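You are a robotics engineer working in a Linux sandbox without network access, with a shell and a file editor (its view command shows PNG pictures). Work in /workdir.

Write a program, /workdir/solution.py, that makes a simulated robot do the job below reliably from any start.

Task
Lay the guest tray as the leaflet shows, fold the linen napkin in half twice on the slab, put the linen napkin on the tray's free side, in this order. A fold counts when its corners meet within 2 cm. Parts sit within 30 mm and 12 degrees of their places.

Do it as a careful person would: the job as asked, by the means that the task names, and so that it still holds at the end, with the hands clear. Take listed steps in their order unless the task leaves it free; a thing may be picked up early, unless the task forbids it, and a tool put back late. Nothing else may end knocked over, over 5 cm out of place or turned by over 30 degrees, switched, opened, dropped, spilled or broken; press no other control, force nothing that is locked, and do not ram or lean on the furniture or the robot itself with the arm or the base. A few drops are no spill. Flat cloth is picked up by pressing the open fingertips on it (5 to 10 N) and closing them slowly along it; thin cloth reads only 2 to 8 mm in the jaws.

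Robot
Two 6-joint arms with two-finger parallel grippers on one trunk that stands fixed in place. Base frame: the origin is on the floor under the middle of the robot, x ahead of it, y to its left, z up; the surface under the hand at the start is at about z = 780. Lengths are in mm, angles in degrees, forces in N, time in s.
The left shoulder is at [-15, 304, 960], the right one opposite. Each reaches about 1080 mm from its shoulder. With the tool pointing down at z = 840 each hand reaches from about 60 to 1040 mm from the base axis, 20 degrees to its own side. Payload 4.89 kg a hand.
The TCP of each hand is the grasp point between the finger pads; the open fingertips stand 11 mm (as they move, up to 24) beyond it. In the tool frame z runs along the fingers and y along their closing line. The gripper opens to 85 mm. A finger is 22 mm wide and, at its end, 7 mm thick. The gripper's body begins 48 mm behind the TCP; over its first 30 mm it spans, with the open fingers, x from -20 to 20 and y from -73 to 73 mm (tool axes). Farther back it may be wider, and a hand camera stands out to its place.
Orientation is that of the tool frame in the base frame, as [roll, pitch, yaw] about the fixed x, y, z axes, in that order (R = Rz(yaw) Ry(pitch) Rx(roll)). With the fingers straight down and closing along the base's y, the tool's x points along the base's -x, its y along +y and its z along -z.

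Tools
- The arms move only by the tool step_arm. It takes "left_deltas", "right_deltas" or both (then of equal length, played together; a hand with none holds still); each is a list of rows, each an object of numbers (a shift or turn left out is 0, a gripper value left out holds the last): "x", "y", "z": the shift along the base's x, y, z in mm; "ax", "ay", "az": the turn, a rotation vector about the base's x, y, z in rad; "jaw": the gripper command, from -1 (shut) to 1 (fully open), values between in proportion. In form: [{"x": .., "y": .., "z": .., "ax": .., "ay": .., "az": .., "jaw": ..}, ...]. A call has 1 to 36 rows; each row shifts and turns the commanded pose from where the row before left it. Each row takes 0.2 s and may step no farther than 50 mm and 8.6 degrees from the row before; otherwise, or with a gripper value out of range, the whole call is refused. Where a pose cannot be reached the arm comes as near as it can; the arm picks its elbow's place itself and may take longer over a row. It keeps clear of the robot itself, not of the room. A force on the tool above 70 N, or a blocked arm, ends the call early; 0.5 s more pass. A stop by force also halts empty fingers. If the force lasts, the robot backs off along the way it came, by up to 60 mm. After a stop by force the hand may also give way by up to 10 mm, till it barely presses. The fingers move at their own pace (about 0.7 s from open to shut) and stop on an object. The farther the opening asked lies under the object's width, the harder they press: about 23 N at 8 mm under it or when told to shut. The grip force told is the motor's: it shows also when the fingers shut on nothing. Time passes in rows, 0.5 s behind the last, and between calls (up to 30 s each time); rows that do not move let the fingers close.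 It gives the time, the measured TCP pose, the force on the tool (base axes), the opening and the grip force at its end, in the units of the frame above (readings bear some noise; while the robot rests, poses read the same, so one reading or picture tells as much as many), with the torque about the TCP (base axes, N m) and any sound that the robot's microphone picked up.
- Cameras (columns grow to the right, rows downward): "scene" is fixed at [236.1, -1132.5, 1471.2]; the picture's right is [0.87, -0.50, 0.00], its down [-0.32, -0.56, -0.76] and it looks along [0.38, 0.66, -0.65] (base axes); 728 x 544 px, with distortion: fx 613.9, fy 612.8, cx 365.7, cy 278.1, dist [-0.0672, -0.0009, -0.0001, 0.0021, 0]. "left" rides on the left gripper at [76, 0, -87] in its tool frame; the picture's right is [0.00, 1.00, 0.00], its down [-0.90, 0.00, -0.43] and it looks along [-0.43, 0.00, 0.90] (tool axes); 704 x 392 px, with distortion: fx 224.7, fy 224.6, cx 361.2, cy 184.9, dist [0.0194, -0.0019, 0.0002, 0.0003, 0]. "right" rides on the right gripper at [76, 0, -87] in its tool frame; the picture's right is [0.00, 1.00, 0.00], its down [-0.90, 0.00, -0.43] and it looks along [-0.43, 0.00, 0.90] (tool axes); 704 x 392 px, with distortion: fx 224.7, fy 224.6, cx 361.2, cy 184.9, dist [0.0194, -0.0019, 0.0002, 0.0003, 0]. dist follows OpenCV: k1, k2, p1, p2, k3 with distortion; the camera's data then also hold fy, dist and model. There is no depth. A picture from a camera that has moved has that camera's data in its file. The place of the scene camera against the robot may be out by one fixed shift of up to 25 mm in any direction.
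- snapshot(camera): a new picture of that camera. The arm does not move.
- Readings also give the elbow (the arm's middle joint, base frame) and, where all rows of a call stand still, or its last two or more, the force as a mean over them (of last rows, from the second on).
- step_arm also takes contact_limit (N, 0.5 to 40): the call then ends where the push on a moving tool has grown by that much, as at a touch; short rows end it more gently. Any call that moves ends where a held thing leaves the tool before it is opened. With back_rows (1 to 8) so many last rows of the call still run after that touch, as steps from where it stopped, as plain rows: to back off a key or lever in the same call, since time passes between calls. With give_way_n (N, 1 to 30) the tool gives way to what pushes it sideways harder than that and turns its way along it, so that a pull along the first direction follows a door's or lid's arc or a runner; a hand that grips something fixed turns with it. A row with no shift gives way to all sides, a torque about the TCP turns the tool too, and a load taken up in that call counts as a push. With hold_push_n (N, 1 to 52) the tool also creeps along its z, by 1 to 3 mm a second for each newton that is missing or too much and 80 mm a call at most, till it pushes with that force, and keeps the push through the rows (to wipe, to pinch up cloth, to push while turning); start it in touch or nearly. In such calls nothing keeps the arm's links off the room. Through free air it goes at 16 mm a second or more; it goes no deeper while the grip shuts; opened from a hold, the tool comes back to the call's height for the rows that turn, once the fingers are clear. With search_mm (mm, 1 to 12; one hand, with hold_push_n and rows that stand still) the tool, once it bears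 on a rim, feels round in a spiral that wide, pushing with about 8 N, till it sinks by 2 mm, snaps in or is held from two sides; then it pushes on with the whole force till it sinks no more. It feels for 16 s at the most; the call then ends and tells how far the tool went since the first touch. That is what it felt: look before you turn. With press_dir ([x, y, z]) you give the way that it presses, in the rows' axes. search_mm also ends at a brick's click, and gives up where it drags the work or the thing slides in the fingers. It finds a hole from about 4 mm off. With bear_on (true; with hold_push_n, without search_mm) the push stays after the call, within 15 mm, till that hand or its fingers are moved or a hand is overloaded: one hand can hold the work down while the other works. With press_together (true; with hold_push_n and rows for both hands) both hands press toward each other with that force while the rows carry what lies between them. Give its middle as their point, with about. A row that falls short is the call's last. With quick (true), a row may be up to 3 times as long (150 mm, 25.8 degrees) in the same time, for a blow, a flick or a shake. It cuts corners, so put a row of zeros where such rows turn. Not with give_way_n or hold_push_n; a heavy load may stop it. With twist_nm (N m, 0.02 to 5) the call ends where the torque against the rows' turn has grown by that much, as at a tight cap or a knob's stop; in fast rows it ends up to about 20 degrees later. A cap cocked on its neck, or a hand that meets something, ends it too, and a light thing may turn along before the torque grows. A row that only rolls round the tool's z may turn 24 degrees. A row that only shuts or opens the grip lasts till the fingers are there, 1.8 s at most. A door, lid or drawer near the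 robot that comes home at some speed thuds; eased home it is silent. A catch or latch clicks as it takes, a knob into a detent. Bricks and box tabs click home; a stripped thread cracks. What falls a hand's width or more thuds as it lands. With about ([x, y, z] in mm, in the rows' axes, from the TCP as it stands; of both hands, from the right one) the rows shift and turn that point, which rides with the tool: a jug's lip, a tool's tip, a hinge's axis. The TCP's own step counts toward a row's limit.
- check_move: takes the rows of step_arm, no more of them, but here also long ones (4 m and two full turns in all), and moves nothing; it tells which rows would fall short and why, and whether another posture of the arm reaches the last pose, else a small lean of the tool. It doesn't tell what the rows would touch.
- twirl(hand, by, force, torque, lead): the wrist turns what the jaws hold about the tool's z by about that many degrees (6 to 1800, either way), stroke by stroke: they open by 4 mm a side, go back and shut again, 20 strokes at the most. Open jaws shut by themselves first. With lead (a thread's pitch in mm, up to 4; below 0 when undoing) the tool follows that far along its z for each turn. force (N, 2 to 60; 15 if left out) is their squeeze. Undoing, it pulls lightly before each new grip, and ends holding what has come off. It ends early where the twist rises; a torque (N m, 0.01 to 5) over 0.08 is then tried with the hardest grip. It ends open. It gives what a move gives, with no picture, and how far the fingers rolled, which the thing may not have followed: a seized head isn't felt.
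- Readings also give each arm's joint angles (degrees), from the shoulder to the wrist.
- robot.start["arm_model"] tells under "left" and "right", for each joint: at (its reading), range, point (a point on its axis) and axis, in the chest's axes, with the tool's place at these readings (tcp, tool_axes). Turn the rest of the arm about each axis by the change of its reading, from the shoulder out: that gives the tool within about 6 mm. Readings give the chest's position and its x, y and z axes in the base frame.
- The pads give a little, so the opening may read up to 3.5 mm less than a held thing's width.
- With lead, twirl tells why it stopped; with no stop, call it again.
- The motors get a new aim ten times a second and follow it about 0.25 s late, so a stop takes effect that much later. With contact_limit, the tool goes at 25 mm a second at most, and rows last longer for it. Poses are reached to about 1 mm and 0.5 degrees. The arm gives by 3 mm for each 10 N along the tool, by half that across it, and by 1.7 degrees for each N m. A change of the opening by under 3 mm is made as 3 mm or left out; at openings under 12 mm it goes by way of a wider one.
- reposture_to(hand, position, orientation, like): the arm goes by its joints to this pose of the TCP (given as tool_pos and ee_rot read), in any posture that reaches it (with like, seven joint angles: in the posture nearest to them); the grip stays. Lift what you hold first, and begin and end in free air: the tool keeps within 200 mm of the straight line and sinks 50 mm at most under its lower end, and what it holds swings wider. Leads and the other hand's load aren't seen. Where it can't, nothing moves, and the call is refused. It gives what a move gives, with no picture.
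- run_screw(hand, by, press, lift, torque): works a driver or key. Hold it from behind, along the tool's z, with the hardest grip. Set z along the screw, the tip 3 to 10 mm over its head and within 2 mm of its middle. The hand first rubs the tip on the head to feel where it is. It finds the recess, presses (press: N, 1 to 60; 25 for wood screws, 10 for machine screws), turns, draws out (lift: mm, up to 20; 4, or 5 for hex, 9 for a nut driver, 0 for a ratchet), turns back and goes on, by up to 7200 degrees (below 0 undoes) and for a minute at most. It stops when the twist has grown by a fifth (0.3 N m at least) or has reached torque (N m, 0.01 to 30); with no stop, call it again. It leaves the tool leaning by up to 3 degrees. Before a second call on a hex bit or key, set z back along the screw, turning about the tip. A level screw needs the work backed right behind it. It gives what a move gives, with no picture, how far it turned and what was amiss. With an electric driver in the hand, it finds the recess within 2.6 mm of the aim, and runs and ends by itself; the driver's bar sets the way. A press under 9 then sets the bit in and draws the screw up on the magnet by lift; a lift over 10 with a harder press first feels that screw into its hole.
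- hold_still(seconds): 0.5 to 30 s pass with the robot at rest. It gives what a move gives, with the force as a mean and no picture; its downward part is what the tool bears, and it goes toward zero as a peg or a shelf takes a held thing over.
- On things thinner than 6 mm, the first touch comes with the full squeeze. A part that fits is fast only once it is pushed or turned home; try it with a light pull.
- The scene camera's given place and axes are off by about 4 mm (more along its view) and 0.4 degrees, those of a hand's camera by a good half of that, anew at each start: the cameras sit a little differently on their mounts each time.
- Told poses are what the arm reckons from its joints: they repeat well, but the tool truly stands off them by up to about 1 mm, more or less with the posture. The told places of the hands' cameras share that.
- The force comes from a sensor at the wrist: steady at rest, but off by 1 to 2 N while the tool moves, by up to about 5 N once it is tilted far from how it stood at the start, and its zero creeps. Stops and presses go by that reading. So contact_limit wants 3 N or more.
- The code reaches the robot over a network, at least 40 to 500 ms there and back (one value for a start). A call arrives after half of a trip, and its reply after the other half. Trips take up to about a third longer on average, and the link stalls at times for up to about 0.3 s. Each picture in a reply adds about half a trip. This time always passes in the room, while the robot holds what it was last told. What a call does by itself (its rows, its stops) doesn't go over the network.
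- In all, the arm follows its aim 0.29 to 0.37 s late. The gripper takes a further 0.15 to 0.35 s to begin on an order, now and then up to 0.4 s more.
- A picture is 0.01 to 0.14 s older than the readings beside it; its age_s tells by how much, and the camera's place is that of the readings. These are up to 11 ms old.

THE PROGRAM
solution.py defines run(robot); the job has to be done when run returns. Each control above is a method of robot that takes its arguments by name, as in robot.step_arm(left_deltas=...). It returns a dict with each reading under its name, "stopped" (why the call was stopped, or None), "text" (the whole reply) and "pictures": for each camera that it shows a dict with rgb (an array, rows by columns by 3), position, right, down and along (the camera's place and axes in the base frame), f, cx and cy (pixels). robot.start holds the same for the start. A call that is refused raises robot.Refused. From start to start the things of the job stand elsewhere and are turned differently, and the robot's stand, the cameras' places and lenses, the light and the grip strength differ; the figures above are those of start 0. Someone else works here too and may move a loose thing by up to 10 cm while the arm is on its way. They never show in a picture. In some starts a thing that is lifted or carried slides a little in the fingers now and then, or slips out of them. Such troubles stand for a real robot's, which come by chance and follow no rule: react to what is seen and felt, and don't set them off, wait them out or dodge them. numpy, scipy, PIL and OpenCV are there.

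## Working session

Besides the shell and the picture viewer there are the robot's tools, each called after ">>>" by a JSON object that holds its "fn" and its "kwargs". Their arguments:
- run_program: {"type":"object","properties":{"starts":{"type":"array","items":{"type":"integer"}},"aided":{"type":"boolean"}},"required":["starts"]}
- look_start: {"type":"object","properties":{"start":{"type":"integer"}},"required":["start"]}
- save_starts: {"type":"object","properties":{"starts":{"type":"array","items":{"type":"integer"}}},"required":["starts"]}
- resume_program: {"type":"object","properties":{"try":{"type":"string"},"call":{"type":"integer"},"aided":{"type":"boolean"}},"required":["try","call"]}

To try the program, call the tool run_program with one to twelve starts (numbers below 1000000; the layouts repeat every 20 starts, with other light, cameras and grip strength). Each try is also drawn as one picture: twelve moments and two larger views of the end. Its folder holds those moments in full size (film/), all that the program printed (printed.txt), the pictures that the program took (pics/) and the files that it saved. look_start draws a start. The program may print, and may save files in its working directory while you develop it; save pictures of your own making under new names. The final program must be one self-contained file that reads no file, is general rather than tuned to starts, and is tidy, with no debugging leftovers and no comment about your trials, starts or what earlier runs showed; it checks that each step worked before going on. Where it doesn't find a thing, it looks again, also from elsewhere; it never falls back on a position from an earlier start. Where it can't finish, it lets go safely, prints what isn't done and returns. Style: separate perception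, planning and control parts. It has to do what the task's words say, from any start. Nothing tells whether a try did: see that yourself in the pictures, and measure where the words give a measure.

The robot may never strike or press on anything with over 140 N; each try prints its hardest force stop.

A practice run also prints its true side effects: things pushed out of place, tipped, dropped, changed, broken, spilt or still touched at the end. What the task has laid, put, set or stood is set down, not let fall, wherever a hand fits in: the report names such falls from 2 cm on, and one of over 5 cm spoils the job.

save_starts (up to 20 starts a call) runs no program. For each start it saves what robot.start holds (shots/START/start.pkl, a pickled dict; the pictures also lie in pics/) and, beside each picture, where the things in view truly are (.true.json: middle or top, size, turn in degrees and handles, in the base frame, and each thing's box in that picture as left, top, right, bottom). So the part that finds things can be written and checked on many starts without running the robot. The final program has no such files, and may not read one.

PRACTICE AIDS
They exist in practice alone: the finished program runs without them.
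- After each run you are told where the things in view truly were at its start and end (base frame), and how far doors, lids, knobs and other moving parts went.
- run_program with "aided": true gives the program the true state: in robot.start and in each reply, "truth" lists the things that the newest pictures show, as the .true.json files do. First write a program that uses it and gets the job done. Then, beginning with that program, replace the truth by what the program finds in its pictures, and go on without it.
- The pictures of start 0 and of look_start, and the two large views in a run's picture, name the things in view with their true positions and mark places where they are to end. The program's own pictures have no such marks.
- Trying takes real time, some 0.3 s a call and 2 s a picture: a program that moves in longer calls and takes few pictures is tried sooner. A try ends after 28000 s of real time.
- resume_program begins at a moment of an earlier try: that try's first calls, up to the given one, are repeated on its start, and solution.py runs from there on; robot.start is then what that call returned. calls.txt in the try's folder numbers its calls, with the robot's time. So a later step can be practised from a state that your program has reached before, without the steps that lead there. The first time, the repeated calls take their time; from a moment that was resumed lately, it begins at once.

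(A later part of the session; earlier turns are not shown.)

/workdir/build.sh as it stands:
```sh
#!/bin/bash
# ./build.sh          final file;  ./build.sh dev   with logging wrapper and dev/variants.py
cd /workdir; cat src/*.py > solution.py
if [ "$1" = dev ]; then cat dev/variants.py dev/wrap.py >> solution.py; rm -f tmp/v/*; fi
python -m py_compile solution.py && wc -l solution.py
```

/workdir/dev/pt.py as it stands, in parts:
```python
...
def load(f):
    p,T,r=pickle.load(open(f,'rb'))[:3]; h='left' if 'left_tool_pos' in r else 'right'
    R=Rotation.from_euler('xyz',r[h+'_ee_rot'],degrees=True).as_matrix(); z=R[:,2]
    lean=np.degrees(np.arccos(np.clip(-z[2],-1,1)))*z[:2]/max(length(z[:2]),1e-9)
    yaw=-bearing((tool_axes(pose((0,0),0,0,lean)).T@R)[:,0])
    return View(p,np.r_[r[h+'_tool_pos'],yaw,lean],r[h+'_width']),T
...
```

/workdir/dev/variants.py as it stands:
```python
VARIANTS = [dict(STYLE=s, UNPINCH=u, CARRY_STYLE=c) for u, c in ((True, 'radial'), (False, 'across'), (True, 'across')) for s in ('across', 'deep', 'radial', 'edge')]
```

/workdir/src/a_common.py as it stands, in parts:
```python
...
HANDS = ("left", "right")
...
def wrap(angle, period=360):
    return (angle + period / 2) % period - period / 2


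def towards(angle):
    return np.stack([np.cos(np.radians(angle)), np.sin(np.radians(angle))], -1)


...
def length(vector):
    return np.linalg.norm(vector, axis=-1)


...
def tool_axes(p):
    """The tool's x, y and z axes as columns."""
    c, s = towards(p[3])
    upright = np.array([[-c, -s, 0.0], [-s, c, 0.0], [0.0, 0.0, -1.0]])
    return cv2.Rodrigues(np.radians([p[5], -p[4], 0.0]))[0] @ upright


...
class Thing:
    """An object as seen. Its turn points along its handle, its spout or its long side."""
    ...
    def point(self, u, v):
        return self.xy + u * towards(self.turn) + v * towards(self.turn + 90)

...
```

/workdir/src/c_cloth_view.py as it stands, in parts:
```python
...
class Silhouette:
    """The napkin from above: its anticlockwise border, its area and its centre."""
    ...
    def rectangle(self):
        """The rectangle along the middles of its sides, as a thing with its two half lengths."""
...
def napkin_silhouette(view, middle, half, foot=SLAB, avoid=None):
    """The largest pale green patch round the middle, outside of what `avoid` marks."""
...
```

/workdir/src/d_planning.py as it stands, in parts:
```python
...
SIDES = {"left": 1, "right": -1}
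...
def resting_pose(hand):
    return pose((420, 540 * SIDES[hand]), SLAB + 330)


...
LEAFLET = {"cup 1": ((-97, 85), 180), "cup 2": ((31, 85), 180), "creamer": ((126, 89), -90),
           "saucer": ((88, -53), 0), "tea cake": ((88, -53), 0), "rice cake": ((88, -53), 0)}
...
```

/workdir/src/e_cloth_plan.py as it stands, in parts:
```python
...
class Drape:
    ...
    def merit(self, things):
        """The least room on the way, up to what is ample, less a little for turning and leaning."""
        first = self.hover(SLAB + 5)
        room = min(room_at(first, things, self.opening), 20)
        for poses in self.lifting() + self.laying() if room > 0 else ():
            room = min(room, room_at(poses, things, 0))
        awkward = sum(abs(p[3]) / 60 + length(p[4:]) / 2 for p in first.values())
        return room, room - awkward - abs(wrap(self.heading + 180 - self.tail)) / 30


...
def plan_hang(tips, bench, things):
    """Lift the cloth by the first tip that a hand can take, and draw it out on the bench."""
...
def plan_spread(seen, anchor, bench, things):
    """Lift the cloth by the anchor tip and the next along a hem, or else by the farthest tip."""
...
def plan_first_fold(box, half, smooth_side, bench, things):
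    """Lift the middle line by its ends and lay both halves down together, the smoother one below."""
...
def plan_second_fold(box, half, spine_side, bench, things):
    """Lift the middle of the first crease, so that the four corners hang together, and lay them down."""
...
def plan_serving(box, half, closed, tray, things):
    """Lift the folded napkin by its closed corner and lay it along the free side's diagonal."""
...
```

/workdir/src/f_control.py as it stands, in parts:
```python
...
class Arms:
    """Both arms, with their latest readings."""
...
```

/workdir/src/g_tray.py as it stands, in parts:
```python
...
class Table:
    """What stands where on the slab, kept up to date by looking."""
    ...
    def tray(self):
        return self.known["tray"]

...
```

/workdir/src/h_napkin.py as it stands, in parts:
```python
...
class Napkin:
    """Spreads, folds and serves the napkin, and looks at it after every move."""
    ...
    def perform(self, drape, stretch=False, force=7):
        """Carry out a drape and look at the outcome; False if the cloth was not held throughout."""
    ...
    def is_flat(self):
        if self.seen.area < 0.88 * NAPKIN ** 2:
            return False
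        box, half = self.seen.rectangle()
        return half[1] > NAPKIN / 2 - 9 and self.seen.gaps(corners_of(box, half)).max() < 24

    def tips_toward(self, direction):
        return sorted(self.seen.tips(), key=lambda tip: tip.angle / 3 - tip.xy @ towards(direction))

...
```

```bash
cd /workdir && wc -l src/* && cat > tmp/t5.py <<'E'
exec(open('dev/pt.py').read()); exec(''.join(open(f'src/{n}').read() for n in ('d_planning.py','e_cloth_plan.py','f_control.py','g_tray.py','h_napkin.py')))
class Fake:
    class Refused(Exception): pass
    def __init__(s):
        s.p={h:[resting_pose(h)[:3],tool_axes(resting_pose(h)),85,0.] for h in HANDS}; s.start=s.read(); s.t=0
    def read(s):
        r={'stopped':None}
        for h,(p,R,w,y) in s.p.items():
            r|={h+'_tool_pos':p.copy(),h+'_ee_rot':Rotation.from_matrix(R).as_euler('xyz',degrees=True),h+'_width':max(w,2),h+'_joint angles':[0]*6+[y*SIDES[h]]}
        return r
    def step_arm(s,**k):
        for h in HANDS:
            rows=k.get(h+'_deltas',[]); assert len(rows)<=36
            for r in rows[:12 if 'contact_limit' in k else 99]:
                d=np.array([r.get(c,0) for c in 'xyz']); a=np.array([r.get(c,0) for c in ('ax','ay','az')]); assert length(d)<=50 and length(a)<=0.15,(d,a)
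                s.p[h][0]=s.p[h][0]+d; s.p[h][1]=Rotation.from_rotvec(a).as_matrix()@s.p[h][1]; s.p[h][3]+=np.degrees(a[2])
                if 'jaw' in r: s.p[h][2]=(r['jaw']+1)*42.5
        s.t+=0.5+0.2*max(len(k.get(h+'_deltas',[])) for h in HANDS)
        return s.read()|({'stopped':'x'} if 'contact_limit' in k else {})
def sil(f):
    v,T=load(f); c=np.array([t for t in T if t['name']=='linen napkin'][0]['centre'][:2]); return napkin_silhouette(v,c,300)
def moved(s,c,a=0):
    fr=Thing('',np.array(c,float),a); return Silhouette(np.array([fr.point(*p) for p in s.border-s.centre]),s.area,fr.xy,True)
def ok(f):
    try: load(f); return True
    except KeyError: return False
F=[f for f in sorted(glob.glob('runs/01[015]*/p*.pkl'))[:8]+sorted(glob.glob('runs/039*/p*.pkl')) if ok(f)]
kite,_,tri,flat,_,_,rect,sq=[sil(f) for f in F]
if rect.area<sq.area: rect,sq=sq,rect
heap=sil(glob.glob('runs/040_start23/p011*')[0])
for txy in ((400,-260),(500,-210),(603,-409),(400,-410),(603,-210)):
    rb=Fake(); arms=Arms(rb); tb=Table(arms); tray=tb.known['tray']=Thing('tray',np.array(txy,float),-90)
    tb.known['leaflet']=Thing('leaflet',tray.point(-100,278),-90)
    for n,(uv,t) in LEAFLET.items(): tb.known[n]=Thing(n.rstrip(' 12'),tray.point(*uv),-90+t,783)
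    N=Napkin(arms,tb); N.look=lambda *a,**k:None; B=N.bench; print('tray',txy)
    def do(tag,f,**k):
        t0=time.time(); d=f(); t1=time.time()-t0
        if not d: print('   ',tag,'NONE'); return
        t=rb.t; N.perform(d,**k); print('   ',tag,{h:np.round(g).tolist() for h,g in d.grips.items()},'head',d.heading,'end',d.end,np.array(d.merit(N.things)),'cpu %.1f %.1f sim %.0f'%(t1,time.time()-t0-t1,rb.t-t)); return d
    N.seen=moved(heap,tray.xy+(-50,-420)); d=do('hang',lambda:plan_hang(N.tips_toward(90),B,N.things))
    N.seen=moved(kite,d.end-160*towards(125),-72); d=do('diag',lambda:plan_spread(N.seen,N.tips_toward(305)[0],B,N.things),stretch=True)
    N.seen=moved(tri,d.end-60*towards(d.heading),d.heading+180); d=do('edge',lambda:plan_spread(N.seen,N.tips_toward(d.heading+180)[0],B,N.things),stretch=True)
    N.seen=moved(flat,B,d.heading); print('    flat',N.is_flat()); d=do('f1',lambda:plan_first_fold(*N.seen.rectangle(),d.heading+180,B,N.things))
    N.seen=moved(rect,B,d.heading-10); d=do('f2',lambda:plan_second_fold(*N.seen.rectangle(),d.heading,B,N.things),force=9)
    N.seen=moved(sq,d.end+(0,93),-12); d=do('serve',lambda:plan_serving(*N.seen.rectangle(),d.end,tray,N.things),force=9)
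E
python tmp/t5.py
```

```text
   99 src/a_common.py
  217 src/b_perception.py
   88 src/c_cloth_view.py
  247 src/d_planning.py
  167 src/e_cloth_plan.py
   87 src/f_control.py
  178 src/g_tray.py
  132 src/h_napkin.py
 1215 total
tray (400, -260)
    hang {'right': [379.0, -574.0, -2.0]} head 125 end [445. 285.] [20.  18.7] cpu 0.3 0.1 sim 29
    diag {'right': [651.0, 69.0, 87.0], 'left': [481.0, 298.0, 11.0]} head 25 end [628.8 239.1] [3.3 1.2] cpu 0.8 0.2 sim 32
    edge {'right': [484.0, 159.0, -60.0], 'left': [577.0, 368.0, -33.0]} head 155 end [461.2 239.1] [20.  18.4] cpu 0.9 0.2 sim 33
    flat True
    f1 {'right': [501.0, 96.0, -22.0], 'left': [588.0, 306.0, -22.0]} head -25 end [595.8 176.3] [20.  19.2] cpu 0.9 0.1 sim 17
    f2 {'left': [598.0, 175.0, -25.0]} head -90 end [545.  80.] [20.  18.8] cpu 0.3 0.1 sim 23
    serve {'left': [544.0, 106.0, -90.0]} head -45 end [ 398.8 -221.8] [20. 17.] cpu 0.1 0.1 sim 21
tray (500, -210)
    hang {'right': [479.0, -524.0, -2.0]} head 125 end [445. 335.] [14.6 13.3] cpu 0.3 0.1 sim 29
    diag {'right': [651.0, 119.0, 87.0], 'left': [481.0, 348.0, 11.0]} head 25 end [628.8 289.1] [20. 18.] cpu 0.5 0.2 sim 32
    edge {'right': [484.0, 209.0, -60.0], 'left': [577.0, 418.0, -33.0]} head 155 end [461.2 289.1] [20.  18.4] cpu 0.9 0.2 sim 33
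    flat True
    f1 {'right': [501.0, 146.0, -22.0], 'left': [588.0, 356.0, -22.0]} head -25 end [595.8 226.3] [20.  19.2] cpu 1.2 0.1 sim 17
    f2 {'left': [598.0, 225.0, -25.0]} head -90 end [545. 130.] [20.  18.8] cpu 0.3 0.1 sim 23
    serve {'left': [544.0, 156.0, -90.0]} head -45 end [ 498.8 -171.8] [20. 17.] cpu 0.1 0.1 sim 20
tray (603, -409)
    hang {'right': [582.0, -723.0, -2.0]} head 125 end [513. 136.] [20.  18.7] cpu 0.1 0.1 sim 30
    diag {'right': [719.0, -80.0, 87.0], 'left': [549.0, 149.0, 11.0]} head 25 end [696.8  90.1] [20. 18.] cpu 0.9 0.2 sim 32
    edge {'right': [552.0, 10.0, -60.0], 'left': [645.0, 219.0, -33.0]} head 155 end [529.2  90.1] [20.  18.4] cpu 0.8 0.2 sim 33
    flat True
    f1 {'right': [569.0, -53.0, -22.0], 'left': [656.0, 157.0, -22.0]} head -25 end [663.8  27.3] [20.  19.2] cpu 0.8 0.1 sim 17
    f2 {'left': [666.0, 26.0, -25.0]} head -90 end [613. -69.] [20.  18.8] cpu 0.2 0.1 sim 22
    serve {'right': [612.0, -43.0, -90.0]} head -45 end [ 601.8 -370.8] [20. 17.] cpu 0.1 0.1 sim 22
tray (400, -410)
    hang {'right': [379.0, -724.0, -2.0]} head 125 end [445. 135.] [20.  18.7] cpu 0.1 0.1 sim 30
    diag {'right': [651.0, -81.0, 87.0], 'left': [481.0, 148.0, 11.0]} head 25 end [628.8  89.1] [3.3 1.2] cpu 0.8 0.2 sim 32
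    edge {'right': [484.0, 9.0, -60.0], 'left': [577.0, 218.0, -33.0]} head 155 end [461.2  89.1] [20.  18.4] cpu 0.8 0.2 sim 33
    flat True
    f1 {'right': [501.0, -54.0, -22.0], 'left': [588.0, 156.0, -22.0]} head -25 end [595.8  26.3] [20.  19.2] cpu 0.8 0.1 sim 17
    f2 {'left': [598.0, 25.0, -25.0]} head -90 end [545. -70.] [20.  18.8] cpu 0.2 0.1 sim 22
    serve {'left': [544.0, -44.0, -90.0]} head -45 end [ 398.8 -371.8] [20. 17.] cpu 0.1 0.1 sim 21
tray (603, -210)
    hang {'right': [582.0, -524.0, -2.0]} head 125 end [513. 335.] [20.  18.7] cpu 0.1 0.1 sim 29
    diag {'right': [719.0, 119.0, 87.0], 'left': [549.0, 348.0, 11.0]} head 25 end [696.8 289.1] [20. 18.] cpu 0.5 0.2 sim 32
    edge {'right': [552.0, 209.0, -60.0], 'left': [645.0, 418.0, -33.0]} head 155 end [529.2 289.1] [20.  18.4] cpu 0.8 0.2 sim 33
    flat True
    f1 {'right': [569.0, 146.0, -22.0], 'left': [656.0, 356.0, -22.0]} head -25 end [663.8 226.3] [20.  19.2] cpu 0.8 0.1 sim 17
    f2 {'left': [666.0, 225.0, -25.0]} head -90 end [613. 130.] [20.  18.8] cpu 0.3 0.1 sim 24
    serve {'left': [612.0, 156.0, -90.0]} head -45 end [ 601.8 -171.8] [20. 17.] cpu 0.1 0.1 sim 20
```

```bash
cd /workdir && python - <<'E'
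s=open('src/e_cloth_plan.py').read()
s=s.replace("        return room, room - awkward - abs(wrap(self.heading + 180 - self.tail)) / 30","        askew = abs(wrap(self.heading, 180)) / 10 * (len(first) - 1)\n        return room, room - awkward - askew - abs(wrap(self.heading + 180 - self.tail)) / 30")
open('src/e_cloth_plan.py','w').write(s)
E
./build.sh dev
```

```text
1303 solution.py
```

>>> {"fn": "run_program", "kwargs": {"starts": [40,41,42,43,44,45,46,47,48,49,50,51], "aided": true}}

```text
start 40: the program ran to its end; ended at 228 s after 125 calls; force stops 0; side effects: none; picture: runs/042_start40/film.png
truly, at the start (base frame, mm): guest tray middle [595.0, -400.0, 792.0], turned -89.0 degrees; teacup middle [866.0, -662.0, 811.0], turned 13.0 degrees; teacup middle [725.0, -79.0, 811.0], turned 131.0 degrees; creamer middle [806.0, -544.0, 813.0], turned -88.0 degrees; tea saucer middle [544.0, -22.0, 791.0], turned -5.0 degrees; wrapped tea cake middle [798.0, -426.0, 791.0], turned -103.0 degrees; wrapped rice cake middle [805.0, -322.0, 791.0], turned -96.0 degrees; linen napkin middle [556.0, -848.0, 799.0], its own corners [[562.0, -822.0, 781.0], [519.0, -916.0, 781.0], [532.0, -849.0, 837.0], [574.0, -723.0, 781.0]], 25% lying open; slab top [920.0, -300.0, 780.0], turned -90.0 degrees; tray's free side top [546.0, -315.0, 782.0], turned -89.0 degrees
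truly, at the end (base frame, mm): guest tray middle [595.0, -400.0, 792.0], turned -89.0 degrees; teacup middle [681.0, -417.0, 814.0], turned 91.0 degrees; teacup middle [679.0, -289.0, 814.0], turned 91.0 degrees; creamer middle [788.0, -482.0, 807.0], turned 10.0 degrees; tea saucer middle [544.0, -22.0, 791.0], turned -5.0 degrees; wrapped tea cake middle [799.0, -424.0, 791.0], turned -105.0 degrees; wrapped rice cake middle [805.0, -322.0, 791.0], turned -96.0 degrees; linen napkin middle [556.0, -848.0, 799.0], its own corners [[562.0, -822.0, 781.0], [519.0, -916.0, 781.0], [532.0, -849.0, 837.0], [574.0, -723.0, 781.0]], 25% lying open; slab top [920.0, -300.0, 780.0], turned -90.0 degrees; tray's free side top [546.0, -315.0, 782.0], turned -89.0 degrees
Not finished: the creamer is not in its place

start 41: the program ran to its end; ended at 260 s after 125 calls; force stops 0; side effects: tower block tipped; tower post0 tipped; tower post1 tipped; tower chamber tipped; tower flask tipped; tower chamber was pushed out of place; picture: runs/042_start41/film.png
truly, at the start (base frame, mm): guest tray middle [400.0, -260.0, 792.0], turned -90.0 degrees; teacup middle [610.0, -557.0, 811.0], turned 80.0 degrees; teacup middle [548.0, 42.0, 811.0], turned 100.0 degrees; creamer middle [621.0, -401.0, 813.0], turned -82.0 degrees; tea saucer middle [361.0, 76.0, 791.0], turned -130.0 degrees; wrapped tea cake middle [595.0, -328.0, 791.0], turned -93.0 degrees; wrapped rice cake middle [603.0, -183.0, 791.0], turned -99.0 degrees; linen napkin middle [341.0, -626.0, 797.0], its own corners [[355.0, -608.0, 781.0], [284.0, -697.0, 781.0], [418.0, -725.0, 781.0], [394.0, -507.0, 781.0]], 34% lying open; slab top [720.0, -150.0, 780.0], turned -90.0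 degrees; tray's free side top [352.0, -175.0, 782.0], turned -90.0 degrees; tower post middle [480.0, -890.0, 894.0], turned -90.0 degrees; tower post middle [480.0, -945.0, 894.0], turned -90.0 degrees; filter stone middle [370.0, -920.0, 799.0], turned -90.0 degrees; leaflet middle [813.0, -290.0, 913.0], turned -85.0 degrees; tank lid middle [285.0, -965.0, 796.0], turned -90.0 degrees
truly, at the end (base frame, mm): guest tray middle [400.0, -260.0, 792.0], turned -90.0 degrees; teacup middle [484.0, -287.0, 814.0], turned 90.0 degrees; teacup middle [486.0, -159.0, 814.0], turned 90.0 degrees; creamer middle [621.0, -401.0, 813.0], turned -82.0 degrees; tea saucer middle [361.0, 76.0, 791.0], turned -130.0 degrees; wrapped tea cake middle [595.0, -328.0, 791.0], turned -93.0 degrees; wrapped rice cake middle [603.0, -183.0, 791.0], turned -99.0 degrees; linen napkin middle [341.0, -626.0, 797.0], its own corners [[355.0, -608.0, 781.0], [284.0, -697.0, 781.0], [418.0, -725.0, 781.0], [394.0, -507.0, 781.0]], 34% lying open; slab top [720.0, -150.0, 780.0], turned -90.0 degrees; tray's free side top [352.0, -175.0, 782.0], turned -90.0 degrees; large cup middle [539.0, 558.0, 814.0], turned 58.0 degrees
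Not finished: the creamer is not in its place

start 42: the program ran to its end; ended at 239 s after 121 calls; force stops 0; side effects: tower block was pushed out of place; picture: runs/042_start42/film.png
truly, at the start (base frame, mm): guest tray middle [437.0, -347.0, 792.0], turned -90.0 degrees; teacup middle [696.0, -632.0, 811.0], turned -34.0 degrees; teacup middle [569.0, -28.0, 811.0], turned -29.0 degrees; creamer middle [690.0, -482.0, 813.0], turned -109.0 degrees; tea saucer middle [395.0, 29.0, 791.0], turned -94.0 degrees; wrapped tea cake middle [663.0, -391.0, 791.0], turned -94.0 degrees; wrapped rice cake middle [654.0, -300.0, 791.0], turned -98.0 degrees; linen napkin middle [330.0, -763.0, 796.0], its own corners [[367.0, -757.0, 781.0], [330.0, -845.0, 781.0], [382.0, -753.0, 801.0], [352.0, -623.0, 781.0]], 27% lying open; slab top [770.0, -250.0, 780.0], turned -90.0 degrees; tray's free side top [390.0, -262.0, 782.0], turned -90.0 degrees
truly, at the end (base frame, mm): guest tray middle [437.0, -347.0, 792.0], turned -90.0 degrees; teacup middle [523.0, -368.0, 814.0], turned 90.0 degrees; teacup middle [529.0, -238.0, 814.0], turned 87.0 degrees; creamer middle [690.0, -482.0, 813.0], turned -109.0 degrees; tea saucer middle [395.0, 29.0, 791.0], turned -94.0 degrees; wrapped tea cake middle [663.0, -391.0, 791.0], turned -94.0 degrees; wrapped rice cake middle [654.0, -300.0, 791.0], turned -98.0 degrees; linen napkin middle [330.0, -763.0, 796.0], its own corners [[367.0, -757.0, 781.0], [330.0, -845.0, 781.0], [382.0, -753.0, 801.0], [352.0, -623.0, 781.0]], 27% lying open; slab top [770.0, -250.0, 780.0], turned -90.0 degrees; tray's free side top [390.0, -262.0, 782.0], turned -90.0 degrees; large cup middle [589.0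, 458.0, 814.0], turned 58.0 degrees; tower post middle [499.0, -777.0, 894.0], turned -55.0 degrees; tower post middle [509.0, -829.0, 894.0], turned -96.0 degrees
Not finished: the creamer is not in its place

start 43: the program ran to its end; ended at 240 s after 139 calls; force stops 0; side effects: none; picture: runs/042_start43/film.png
truly, at the start (base frame, mm): guest tray middle [500.0, -210.0, 792.0], turned -90.0 degrees; teacup middle [754.0, -524.0, 811.0], turned -20.0 degrees; teacup middle [637.0, 139.0, 811.0], turned -175.0 degrees; creamer middle [724.0, -337.0, 813.0], turned -72.0 degrees; tea saucer middle [464.0, 150.0, 791.0], turned -92.0 degrees; wrapped tea cake middle [693.0, -261.0, 791.0], turned -104.0 degrees; wrapped rice cake middle [705.0, -176.0, 791.0], turned -112.0 degrees; linen napkin middle [424.0, -621.0, 797.0], its own corners [[438.0, -617.0, 781.0], [397.0, -699.0, 781.0], [471.0, -711.0, 781.0], [480.0, -490.0, 781.0]], 34% lying open; slab top [820.0, -100.0, 780.0], turned -90.0 degrees; tray's free side top [452.0, -125.0, 782.0], turned -90.0 degrees; leaflet middle [881.0, -160.0, 913.0], turned -88.0 degrees
truly, at the end (base frame, mm): guest tray middle [500.0, -210.0, 792.0], turned -90.0 degrees; teacup middle [582.0, -230.0, 814.0], turned 94.0 degrees; teacup middle [582.0, -102.0, 814.0], turned 92.0 degrees; creamer middle [724.0, -337.0, 813.0], turned -72.0 degrees; tea saucer middle [464.0, 150.0, 791.0], turned -92.0 degrees; wrapped tea cake middle [693.0, -261.0, 791.0], turned -104.0 degrees; wrapped rice cake middle [705.0, -176.0, 791.0], turned -112.0 degrees; linen napkin middle [424.0, -621.0, 797.0], its own corners [[438.0, -617.0, 781.0], [397.0, -699.0, 781.0], [471.0, -711.0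, 781.0], [480.0, -490.0, 781.0]], 34% lying open; slab top [820.0, -100.0, 780.0], turned -90.0 degrees; tray's free side top [452.0, -125.0, 782.0], turned -90.0 degrees; large cup middle [639.0, 608.0, 814.0], turned 58.0 degrees; tower post middle [616.0, -855.0, 894.0], turned -97.0 degrees
Not finished: the creamer is not in its place

start 44: the program ran to its end; ended at 293 s after 128 calls; force stops 0; side effects: none; picture: runs/042_start44/film.png
truly, at the start (base frame, mm): guest tray middle [600.0, -310.0, 792.0], turned -90.0 degrees; teacup middle [964.0, -635.0, 811.0], turned -98.0 degrees; teacup middle [727.0, 27.0, 811.0], turned -90.0 degrees; creamer middle [807.0, -465.0, 813.0], turned -87.0 degrees; tea saucer middle [507.0, 23.0, 791.0], turned 76.0 degrees; wrapped tea cake middle [803.0, -374.0, 791.0], turned -97.0 degrees; wrapped rice cake middle [788.0, -227.0, 791.0], turned -79.0 degrees; linen napkin middle [516.0, -715.0, 796.0], its own corners [[529.0, -703.0, 781.0], [525.0, -795.0, 807.0], [572.0, -795.0, 781.0], [539.0, -576.0, 781.0]], 31% lying open; slab top [920.0, -200.0, 780.0], turned -90.0 degrees; tray's free side top [552.0, -225.0, 782.0], turned -90.0 degrees; tower post middle [680.0, -940.0, 894.0], turned -90.0 degrees
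truly, at the end (base frame, mm): guest tray middle [600.0, -310.0, 792.0], turned -90.0 degrees; teacup middle [679.0, -333.0, 814.0], turned 92.0 degrees; teacup middle [680.0, -205.0, 814.0], turned 87.0 degrees; creamer middle [807.0, -465.0, 813.0], turned -87.0 degrees; tea saucer middle [507.0, 23.0, 791.0], turned 76.0 degrees; wrapped tea cake middle [803.0, -374.0, 791.0], turned -97.0 degrees; wrapped rice cake middle [788.0, -227.0, 791.0], turned -79.0 degrees; linen napkin middle [516.0, -715.0, 796.0], its own corners [[529.0, -703.0, 781.0], [525.0, -795.0, 807.0], [572.0, -795.0, 781.0], [539.0, -576.0, 781.0]], 31% lying open; slab top [920.0, -200.0, 780.0], turned -90.0 degrees; tray's free side top [552.0, -225.0, 782.0], turned -90.0 degrees; large cup middle [739.0, 508.0, 814.0], turned 58.0 degrees
Not finished: the creamer is not in its place

start 45: the program ran to its end; ended at 269 s after 125 calls; force stops 0; side effects: tower block tipped; tower post0 tipped; tower post1 tipped; tower chamber tipped; tower flask tipped; tower funnel was pushed out of place; picture: runs/042_start45/film.png
truly, at the start (base frame, mm): guest tray middle [555.0, -353.0, 792.0], turned -91.0 degrees; teacup middle [736.0, -694.0, 811.0], turned -115.0 degrees; teacup middle [686.0, -26.0, 811.0], turned 2.0 degrees; creamer middle [786.0, -504.0, 813.0], turned -97.0 degrees; tea saucer middle [486.0, -14.0, 791.0], turned -114.0 degrees; wrapped tea cake middle [768.0, -378.0, 791.0], turned -93.0 degrees; wrapped rice cake middle [765.0, -276.0, 791.0], turned -95.0 degrees; linen napkin middle [503.0, -721.0, 797.0], its own corners [[513.0, -720.0, 781.0], [463.0, -800.0, 781.0], [494.0, -710.0, 828.0], [557.0, -595.0, 781.0]],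 27% lying open; slab top [870.0, -250.0, 780.0], turned -90.0 degrees; tray's free side top [509.0, -267.0, 782.0], turned -91.0 degrees
truly, at the end (base frame, mm): guest tray middle [555.0, -353.0, 792.0], turned -91.0 degrees; teacup middle [641.0, -378.0, 814.0], turned 88.0 degrees; teacup middle [644.0, -250.0, 814.0], turned 88.0 degrees; creamer middle [786.0, -504.0, 813.0], turned -97.0 degrees; tea saucer middle [486.0, -14.0, 791.0], turned -114.0 degrees; wrapped tea cake middle [768.0, -378.0, 791.0], turned -93.0 degrees; wrapped rice cake middle [765.0, -276.0, 791.0], turned -95.0 degrees; linen napkin middle [503.0, -721.0, 797.0], its own corners [[513.0, -720.0, 781.0], [463.0, -800.0, 781.0], [494.0, -710.0, 828.0], [557.0, -595.0, 781.0]], 27% lying open; slab top [870.0, -250.0, 780.0], turned -90.0 degrees; tray's free side top [509.0, -267.0, 782.0], turned -91.0 degrees; large cup middle [689.0, 458.0, 814.0], turned 58.0 degrees
Not finished: the creamer is not in its place

start 46: the program ran to its end; ended at 201 s after 105 calls; force stops 0; side effects: none; picture: runs/042_start46/film.png
truly, at the start (base frame, mm): guest tray middle [465.0, -247.0, 792.0], turned -86.0 degrees; teacup middle [749.0, -576.0, 811.0], turned 93.0 degrees; teacup middle [605.0, 64.0, 811.0], turned -5.0 degrees; creamer middle [687.0, -380.0, 813.0], turned -106.0 degrees; tea saucer middle [402.0, 132.0, 791.0], turned 100.0 degrees; wrapped tea cake middle [714.0, -272.0, 791.0], turned -83.0 degrees; wrapped rice cake middle [716.0, -197.0, 791.0], turned -91.0 degrees; linen napkin middle [380.0, -624.0, 795.0], its own corners [[425.0, -656.0, 784.0], [391.0, -714.0, 781.0], [445.0, -563.0, 812.0], [406.0, -506.0, 781.0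]], 26% lying open; slab top [820.0, -150.0, 780.0], turned -90.0 degrees; tray's free side top [411.0, -166.0, 782.0], turned -86.0 degrees; tower post middle [580.0, -890.0, 894.0], turned -90.0 degrees
truly, at the end (base frame, mm): guest tray middle [465.0, -247.0, 792.0], turned -86.0 degrees; teacup middle [551.0, -263.0, 814.0], turned 93.0 degrees; teacup middle [543.0, -135.0, 814.0], turned 96.0 degrees; creamer middle [687.0, -380.0, 813.0], turned -106.0 degrees; tea saucer middle [402.0, 132.0, 791.0], turned 100.0 degrees; wrapped tea cake middle [714.0, -272.0, 791.0], turned -83.0 degrees; wrapped rice cake middle [716.0, -197.0, 791.0], turned -91.0 degrees; linen napkin middle [380.0, -624.0, 795.0], its own corners [[425.0, -656.0, 784.0], [391.0, -714.0, 781.0], [445.0, -563.0, 812.0], [406.0, -506.0, 781.0]], 26% lying open; tray's free side top [411.0, -166.0, 782.0], turned -86.0 degrees; large cup middle [639.0, 558.0, 814.0], turned 58.0 degrees
Not finished: the creamer is not in its place

start 47: the program ran to its end; ended at 230 s after 131 calls; force stops 0; side effects: tower block tipped; tower post0 tipped; tower post1 tipped; tower chamber tipped; tower flask tipped; tower post0 was pushed out of place; picture: runs/042_start47/film.png
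truly, at the start (base frame, mm): guest tray middle [550.0, -260.0, 792.0], turned -90.0 degrees; teacup middle [792.0, -538.0, 811.0], turned -148.0 degrees; teacup middle [672.0, 57.0, 811.0], turned 16.0 degrees; creamer middle [755.0, -381.0, 813.0], turned -110.0 degrees; tea saucer middle [488.0, 108.0, 791.0], turned -14.0 degrees; wrapped tea cake middle [740.0, -301.0, 791.0], turned -87.0 degrees; wrapped rice cake middle [739.0, -183.0, 791.0], turned -104.0 degrees; linen napkin middle [473.0, -684.0, 798.0], its own corners [[506.0, -687.0, 781.0], [470.0, -770.0, 781.0], [519.0, -664.0, 802.0], [502.0, -554.0, 781.0]], 25% lying open; slab top [870.0, -150.0, 780.0], turned -90.0 degrees; tray's free side top [502.0, -175.0, 782.0], turned -90.0 degrees; tower post middle [630.0, -890.0, 894.0], turned -90.0 degrees; filter stone middle [520.0, -920.0, 799.0], turned -90.0 degrees; tower post middle [630.0, -945.0, 894.0], turned -90.0 degrees
truly, at the end (base frame, mm): guest tray middle [550.0, -260.0, 792.0], turned -90.0 degrees; teacup middle [634.0, -282.0, 814.0], turned 89.0 degrees; teacup middle [635.0, -154.0, 814.0], turned 89.0 degrees; creamer middle [755.0, -381.0, 813.0], turned -110.0 degrees; tea saucer middle [488.0, 108.0, 791.0], turned -14.0 degrees; wrapped tea cake middle [740.0, -301.0, 791.0], turned -87.0 degrees; wrapped rice cake middle [739.0, -183.0, 791.0], turned -104.0 degrees; linen napkin middle [473.0, -684.0, 798.0], its own corners [[506.0, -687.0, 781.0], [470.0, -770.0, 781.0], [519.0, -664.0, 802.0], [502.0, -554.0, 781.0]], 25% lying open; slab top [870.0, -150.0, 780.0], turned -90.0 degrees; tray's free side top [502.0, -175.0, 782.0], turned -90.0 degrees; large cup middle [689.0, 558.0, 814.0], turned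 58.0 degrees
Not finished: the creamer is not in its place

start 48: the program ran to its end; ended at 274 s after 145 calls; force stops 0; side effects: tower block tipped; tower post0 tipped; tower post1 tipped; tower chamber tipped; tower flask tipped; tower flask was pushed out of place; picture: runs/042_start48/film.png
truly, at the start (base frame, mm): guest tray middle [603.0, -409.0, 792.0], turned -90.0 degrees; teacup middle [859.0, -739.0, 811.0], turned -11.0 degrees; teacup middle [746.0, -103.0, 811.0], turned 82.0 degrees; creamer middle [811.0, -572.0, 813.0], turned -91.0 degrees; tea saucer middle [538.0, -57.0, 791.0], turned -152.0 degrees; wrapped tea cake middle [806.0, -428.0, 791.0], turned -65.0 degrees; wrapped rice cake middle [795.0, -322.0, 791.0], turned -83.0 degrees; linen napkin middle [552.0, -858.0, 795.0], its own corners [[554.0, -838.0, 781.0], [499.0, -932.0, 781.0], [666.0, -919.0, 781.0], [602.0, -734.0, 781.0]], 33% lying open; slab top [920.0, -300.0, 780.0], turned -90.0 degrees; tray's free side top [555.0, -324.0, 782.0], turned -90.0 degrees
truly, at the end (base frame, mm): guest tray middle [603.0, -409.0, 792.0], turned -90.0 degrees; teacup middle [684.0, -430.0, 814.0], turned 94.0 degrees; teacup middle [687.0, -303.0, 814.0], turned 93.0 degrees; creamer middle [803.0, -514.0, 807.0], turned -133.0 degrees; tea saucer middle [538.0, -57.0, 791.0], turned -152.0 degrees; wrapped tea cake middle [806.0, -428.0, 791.0], turned -65.0 degrees; wrapped rice cake middle [795.0, -322.0, 791.0], turned -83.0 degrees; linen napkin middle [542.0, -798.0, 787.0], its own corners [[540.0, -805.0, 780.0], [482.0, -907.0, 795.0], [639.0, -817.0, 781.0], [560.0, -661.0, 781.0]], 29% lying open; slab top [920.0, -300.0, 780.0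], turned -90.0 degrees; tray's free side top [555.0, -324.0, 782.0], turned -90.0 degrees; tower post middle [445.0, -774.0, 790.0], turned 95.0 degrees
Not finished: the creamer is not in its place

start 49: the program ran to its end; ended at 301 s after 139 calls; force stops 1, the hardest at 76 N; side effects: none; picture: runs/042_start49/film.png
truly, at the start (base frame, mm): guest tray middle [536.0, -309.0, 792.0], turned -91.0 degrees; teacup middle [735.0, -615.0, 811.0], turned -172.0 degrees; teacup middle [695.0, 8.0, 811.0], turned 36.0 degrees; creamer middle [736.0, -473.0, 813.0], turned -90.0 degrees; tea saucer middle [469.0, 29.0, 791.0], turned -97.0 degrees; wrapped tea cake middle [767.0, -316.0, 791.0], turned -92.0 degrees; wrapped rice cake middle [768.0, -223.0, 791.0], turned -83.0 degrees; linen napkin middle [495.0, -755.0, 796.0], its own corners [[508.0, -749.0, 781.0], [493.0, -846.0, 781.0], [491.0, -715.0, 815.0], [525.0, -618.0, 781.0]], 24% lying open; slab top [870.0, -200.0, 780.0], turned -90.0 degrees; tray's free side top [489.0, -224.0, 782.0], turned -91.0 degrees; tower post middle [630.0, -940.0, 894.0], turned -90.0 degrees; filter stone middle [520.0, -970.0, 799.0], turned -90.0 degrees
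truly, at the end (base frame, mm): guest tray middle [536.0, -309.0, 792.0], turned -91.0 degrees; teacup middle [616.0, -331.0, 814.0], turned 93.0 degrees; teacup middle [619.0, -200.0, 814.0], turned 93.0 degrees; creamer middle [736.0, -472.0, 813.0], turned -91.0 degrees; tea saucer middle [469.0, 29.0, 791.0], turned -97.0 degrees; wrapped tea cake middle [767.0, -316.0, 791.0], turned -92.0 degrees; wrapped rice cake middle [768.0, -223.0, 791.0], turned -83.0 degrees; linen napkin middle [495.0, -755.0, 796.0], its own corners [[508.0, -749.0, 781.0], [493.0, -846.0, 781.0], [491.0, -715.0, 815.0], [525.0, -618.0, 781.0]], 24% lying open; tray's free side top [489.0, -224.0, 782.0], turned -91.0 degrees; large cup middle [689.0, 508.0, 814.0], turned 58.0 degrees
Not finished: the creamer is not in its place

start 50: the program ran to its end; ended at 243 s after 129 calls; force stops 0; side effects: tower block was pushed out of place; picture: runs/042_start50/film.png
truly, at the start (base frame, mm): guest tray middle [551.0, -388.0, 792.0], turned -91.0 degrees; teacup middle [753.0, -684.0, 811.0], turned -163.0 degrees; teacup middle [673.0, -101.0, 811.0], turned 8.0 degrees; creamer middle [784.0, -572.0, 813.0], turned -91.0 degrees; tea saucer middle [512.0, -51.0, 791.0], turned -89.0 degrees; wrapped tea cake middle [755.0, -424.0, 791.0], turned -76.0 degrees; wrapped rice cake middle [756.0, -347.0, 791.0], turned -86.0 degrees; linen napkin middle [498.0, -812.0, 796.0], its own corners [[505.0, -797.0, 784.0], [470.0, -892.0, 781.0], [526.0, -900.0, 781.0], [556.0, -686.0, 781.0]], 33% lying open; slab top [870.0, -300.0, 780.0], turned -90.0 degrees; tray's free side top [504.0, -303.0, 782.0], turned -91.0 degrees
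truly, at the end (base frame, mm): guest tray middle [551.0, -388.0, 792.0], turned -91.0 degrees; teacup middle [633.0, -408.0, 814.0], turned 91.0 degrees; teacup middle [634.0, -280.0, 814.0], turned 93.0 degrees; creamer middle [784.0, -572.0, 813.0], turned -91.0 degrees; tea saucer middle [512.0, -51.0, 791.0], turned -89.0 degrees; wrapped tea cake middle [755.0, -424.0, 791.0], turned -76.0 degrees; wrapped rice cake middle [756.0, -347.0, 791.0], turned -86.0 degrees; linen napkin middle [498.0, -812.0, 796.0], its own corners [[505.0, -797.0, 784.0], [470.0, -892.0, 781.0], [526.0, -900.0, 781.0], [556.0, -686.0, 781.0]], 33% lying open; slab top [870.0, -300.0, 780.0], turned -90.0 degrees; tray's free side top [504.0, -303.0, 782.0], turned -91.0 degrees; large cup middle [689.0, 408.0, 814.0], turned 58.0 degrees
Not finished: the creamer is not in its place

start 51: the program ran to its end; ended at 228 s after 119 calls; force stops 0; side effects: none; picture: runs/042_start51/film.png
truly, at the start (base frame, mm): guest tray middle [473.0, -260.0, 792.0], turned -87.0 degrees; teacup middle [723.0, -552.0, 811.0], turned 174.0 degrees; teacup middle [597.0, 56.0, 811.0], turned 74.0 degrees; creamer middle [724.0, -418.0, 813.0], turned -87.0 degrees; tea saucer middle [403.0, 127.0, 791.0], turned 173.0 degrees; wrapped tea cake middle [695.0, -326.0, 791.0], turned -115.0 degrees; wrapped rice cake middle [677.0, -197.0, 791.0], turned -72.0 degrees; linen napkin middle [514.0, -637.0, 796.0], its own corners [[534.0, -640.0, 781.0], [491.0, -723.0, 781.0], [582.0, -656.0, 789.0], [584.0, -527.0, 781.0]], 30% lying open; slab top [820.0, -150.0, 780.0], turned -90.0 degrees; tray's free side top [420.0, -177.0, 782.0], turned -87.0 degrees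; leaflet middle [913.0, -205.0, 913.0], turned -102.0 degrees; tower post middle [580.0, -890.0, 894.0], turned -90.0 degrees
truly, at the end (base frame, mm): guest tray middle [473.0, -260.0, 792.0], turned -87.0 degrees; teacup middle [559.0, -275.0, 814.0], turned 92.0 degrees; teacup middle [556.0, -148.0, 814.0], turned 93.0 degrees; creamer middle [724.0, -418.0, 813.0], turned -87.0 degrees; tea saucer middle [403.0, 127.0, 791.0], turned 173.0 degrees; wrapped tea cake middle [695.0, -326.0, 791.0], turned -115.0 degrees; wrapped rice cake middle [677.0, -197.0, 791.0], turned -72.0 degrees; linen napkin middle [514.0, -637.0, 796.0], its own corners [[534.0, -640.0, 781.0], [491.0, -723.0, 781.0], [582.0, -656.0, 789.0], [584.0, -527.0, 781.0]], 30% lying open; slab top [820.0, -150.0, 780.0], turned -90.0 degrees; tray's free side top [420.0, -177.0, 782.0], turned -87.0 degrees; large cup middle [639.0, 558.0, 814.0], turned 58.0 degrees
Not finished: the creamer is not in its place
```

```bash
cd /workdir; cut -c1-210 runs/042_start41/log.txt | head -90
```

```text
[0] variant 6 {'STYLE': 'radial', 'UNPINCH': False, 'CARRY_STYLE': 'across'} 042_start41
[7] tray True [ 398.9 -267.1] -91 s0.77 err [-1.1 -7.1] -1 tilt 0
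[10] leaflet [ 723.3 -305.4] -85 s0.84 err [ 5.9 -7.1] 0 tilt 0
[10] search ['napkin', 'cup 2', 'cup 1', 'saucer', 'creamer', 'tea cake', 'rice cake']
[18] examine cup 2 False [ 455.4 -877.4]
[20] examine cup 1 False [ 455.4 -877.4]
[28] examine saucer False [ 329.3 -412.7]
[33] examine saucer False [ 328.9 -411.7]
[38] examine saucer False [ 499.2 -925.3]
[40] examine saucer False [ 499.2 -925.2]
[47] examine creamer True [ 325.9 -999.1] 150 s0.51 err [-295.1 -598.1] -38 tilt 0
[56] examine cup 2 True [ 608.5 -575.1] 79 s0.96 err [ 0.9 -4.8] -1 tilt 0
[62] examine saucer False [ 466.1 -369.9]
[66] examine saucer False [ 464.5 -216.6]
[70] examine saucer False [ 479.1 -404.3]
[75] examine saucer False [ 479.8 -123.3]
[78] examine tea cake True [ 595.6 -332.9] -93 s0.71 err [ 0.6 -4.9] 0 tilt 0
[81] examine rice cake True [ 603.1 -188. ] -99 s0.85 err [ 0.1 -5. ] -0 tilt 0
[89] examine cup 1 True [546.2  31.6] 100 s0.95 err [-4.2  2.9] -0 tilt 0
[92] examine saucer True [357.4  77.8] 0 s0.97 err [-3.6  1.8] -50 tilt 0
[97] tray True [ 399.4 -267.3] -91 s0.76 err [-0.6 -7.3] -1 tilt 0
[97] carry cup 1
[97]   plan right [553.2  -9.8 845.    9.6  -1.2   6.9] [ 485.2 -213.4  848.    -0.8    0.1    7. ] 11
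[101]   pre [550.4  23.2] 100 s0.63 err [ 0.1 -5.5] -0 tilt 0 moved 9.4
[105]     guarded True [[0.3, -0.3, 0.2]] [28.1]
[112]     guarded True [[0.4, -0.1, 0.0]] [6.4]
[115]     guarded False [[0.1, 0.3, 10.0]] [6.4]
[120] examine cup 1 True [ 487.6 -176.9] 90 s0.93 err [ 1.6 -4.4] 0 tilt 0
[120] LAID cup 1 [-91.5  86.9] -179
[124] tray True [ 399.5 -266.9] -91 s0.71 err [-0.5 -6.9] -1 tilt 0
[124] carry cup 2
[124]   plan right [ 600.3 -616.3  845.   -11.3    1.4    6.9] [ 483.5 -341.1  848.    -0.8    0.1    7. ] 15
[128]   pre [ 605.7 -575.9] 79 s0.72 err [-1.9 -5.6] -1 tilt 0 moved 2.9
[132]     guarded True [[0.1, 0.5, -0.7]] [28.1]
[140]     guarded True [[1.0, -0.3, 0.2]] [6.4]
[143]     guarded False [[-0.2, -0.6, 9.2]] [6.4]
[149] examine cup 2 True [ 485.5 -305.9] 90 s0.88 err [ 1.5 -5.4] -0 tilt 0
[149] LAID cup 2 [37.8 86.5] -179
[152] tray True [ 399.7 -266.9] -91 s0.64 err [-0.3 -6.9] -1 tilt 0
[152] carry creamer
[152]   plan right [ 325.9 -999.1  828.   -80.5    0.     0. ] [ 487.  -394.1  831.   -50.8    0.     0. ] 29
[158]   pre [  323.3 -1003.9] 163 s0.20 err [-297.7 -602.9] -25 tilt 0 moved 5.5
[162] examine creamer True [  327.3 -1000.6] 207 s0.55 err [-293.7 -599.6] 19 tilt 0
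[169] tray True [ 399.9 -266.9] -91 s0.68 err [-0.1 -6.9] -1 tilt 0
[169] carry creamer
[169]   plan right [  327.3 -1000.6   828.    -22.6     0.      0. ] [ 486.7 -394.4  831.   -51.     0.     0. ] 29
[175]   pre [ 315.8 -993.7] 191 s0.34 err [-305.2 -592.7] 3 tilt 0 moved 13.3
[178] examine creamer True [  327.5 -1000.8] 205 s0.55 err [-293.5 -599.8] 17 tilt 0
[184] tray True [ 399.7 -267.1] -91 s0.66 err [-0.3 -7.1] -1 tilt 0
[184] carry creamer
[184]   plan right [  327.5 -1000.8   828.    -24.5     0.      0. ] [ 487.  -394.2  831.   -50.7    0.     0. ] 29
[190]   pre [ 315.2 -993.4] 189 s0.50 err [-305.8 -592.4] 1 tilt 0 moved 14.3
[193] examine creamer True [  327.8 -1001.3] 188 s0.54 err [-293.2 -600.3] -0 tilt 0
[199] tray True [ 399.9 -267.1] -91 s0.64 err [-0.1 -7.1] -1 tilt 0
[199] carry creamer
[199]   plan right [  327.8 -1001.3   828.    -42.4     0.      0. ] [ 486.9 -394.5  831.   -50.9    0.     0. ] 29
[205]   pre [ 318.7 -988.7] 179 s0.35 err [-302.3 -587.7] -9 tilt 0 moved 15.5
[208] examine creamer True [  327.9 -1001. ] 188 s0.54 err [-293.1 -600. ] -0 tilt 0
[215] tray True [ 399.4 -267.2] -91 s0.64 err [-0.6 -7.2] -1 tilt 0
[215] carry creamer
[215]   plan right [  327.9 -1001.    828.    -42.1     0.      0. ] [ 486.2 -394.7  831.   -51.     0.     0. ] 29
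[221]   pre [ 318.8 -988.6] 179 s0.30 err [-302.2 -587.6] -9 tilt 0 moved 15.5
[224] examine creamer True [  327.4 -1001. ] 191 s0.54 err [-293.6 -600. ] 3 tilt 0
[230] tray True [ 399.4 -266.8] -91 s0.67 err [-0.6 -6.8] -1 tilt 0
[230] carry creamer
[230]   plan right [  327.4 -1001.    828.    -39.      0.      0. ] [ 486.6 -394.   831.   -50.8    0.     0. ] 29
[236]   pre [ 316.6 -990.1] 161 s0.49 err [-304.4 -589.1] -27 tilt 0 moved 15.4
[239] examine creamer True [  327.5 -1001.3] 185 s0.53 err [-293.5 -600.3] -3 tilt 0
[246] tray True [ 399.5 -267.2] -91 s0.63 err [-0.5 -7.2] -1 tilt 0
[246] carry creamer
[246]   plan right [  327.5 -1001.3   828.    -44.6     0.      0. ] [ 486.5 -394.6  831.   -50.9    0.     0. ] 29
[252]   pre [ 317.6 -988.7] 172 s0.51 err [-303.4 -587.7] -16 tilt 0 moved 16.0
[255] examine creamer True [  327.4 -1001.2] 190 s0.54 err [-293.6 -600.2] 2 tilt 0
[260] END cpu 14
```

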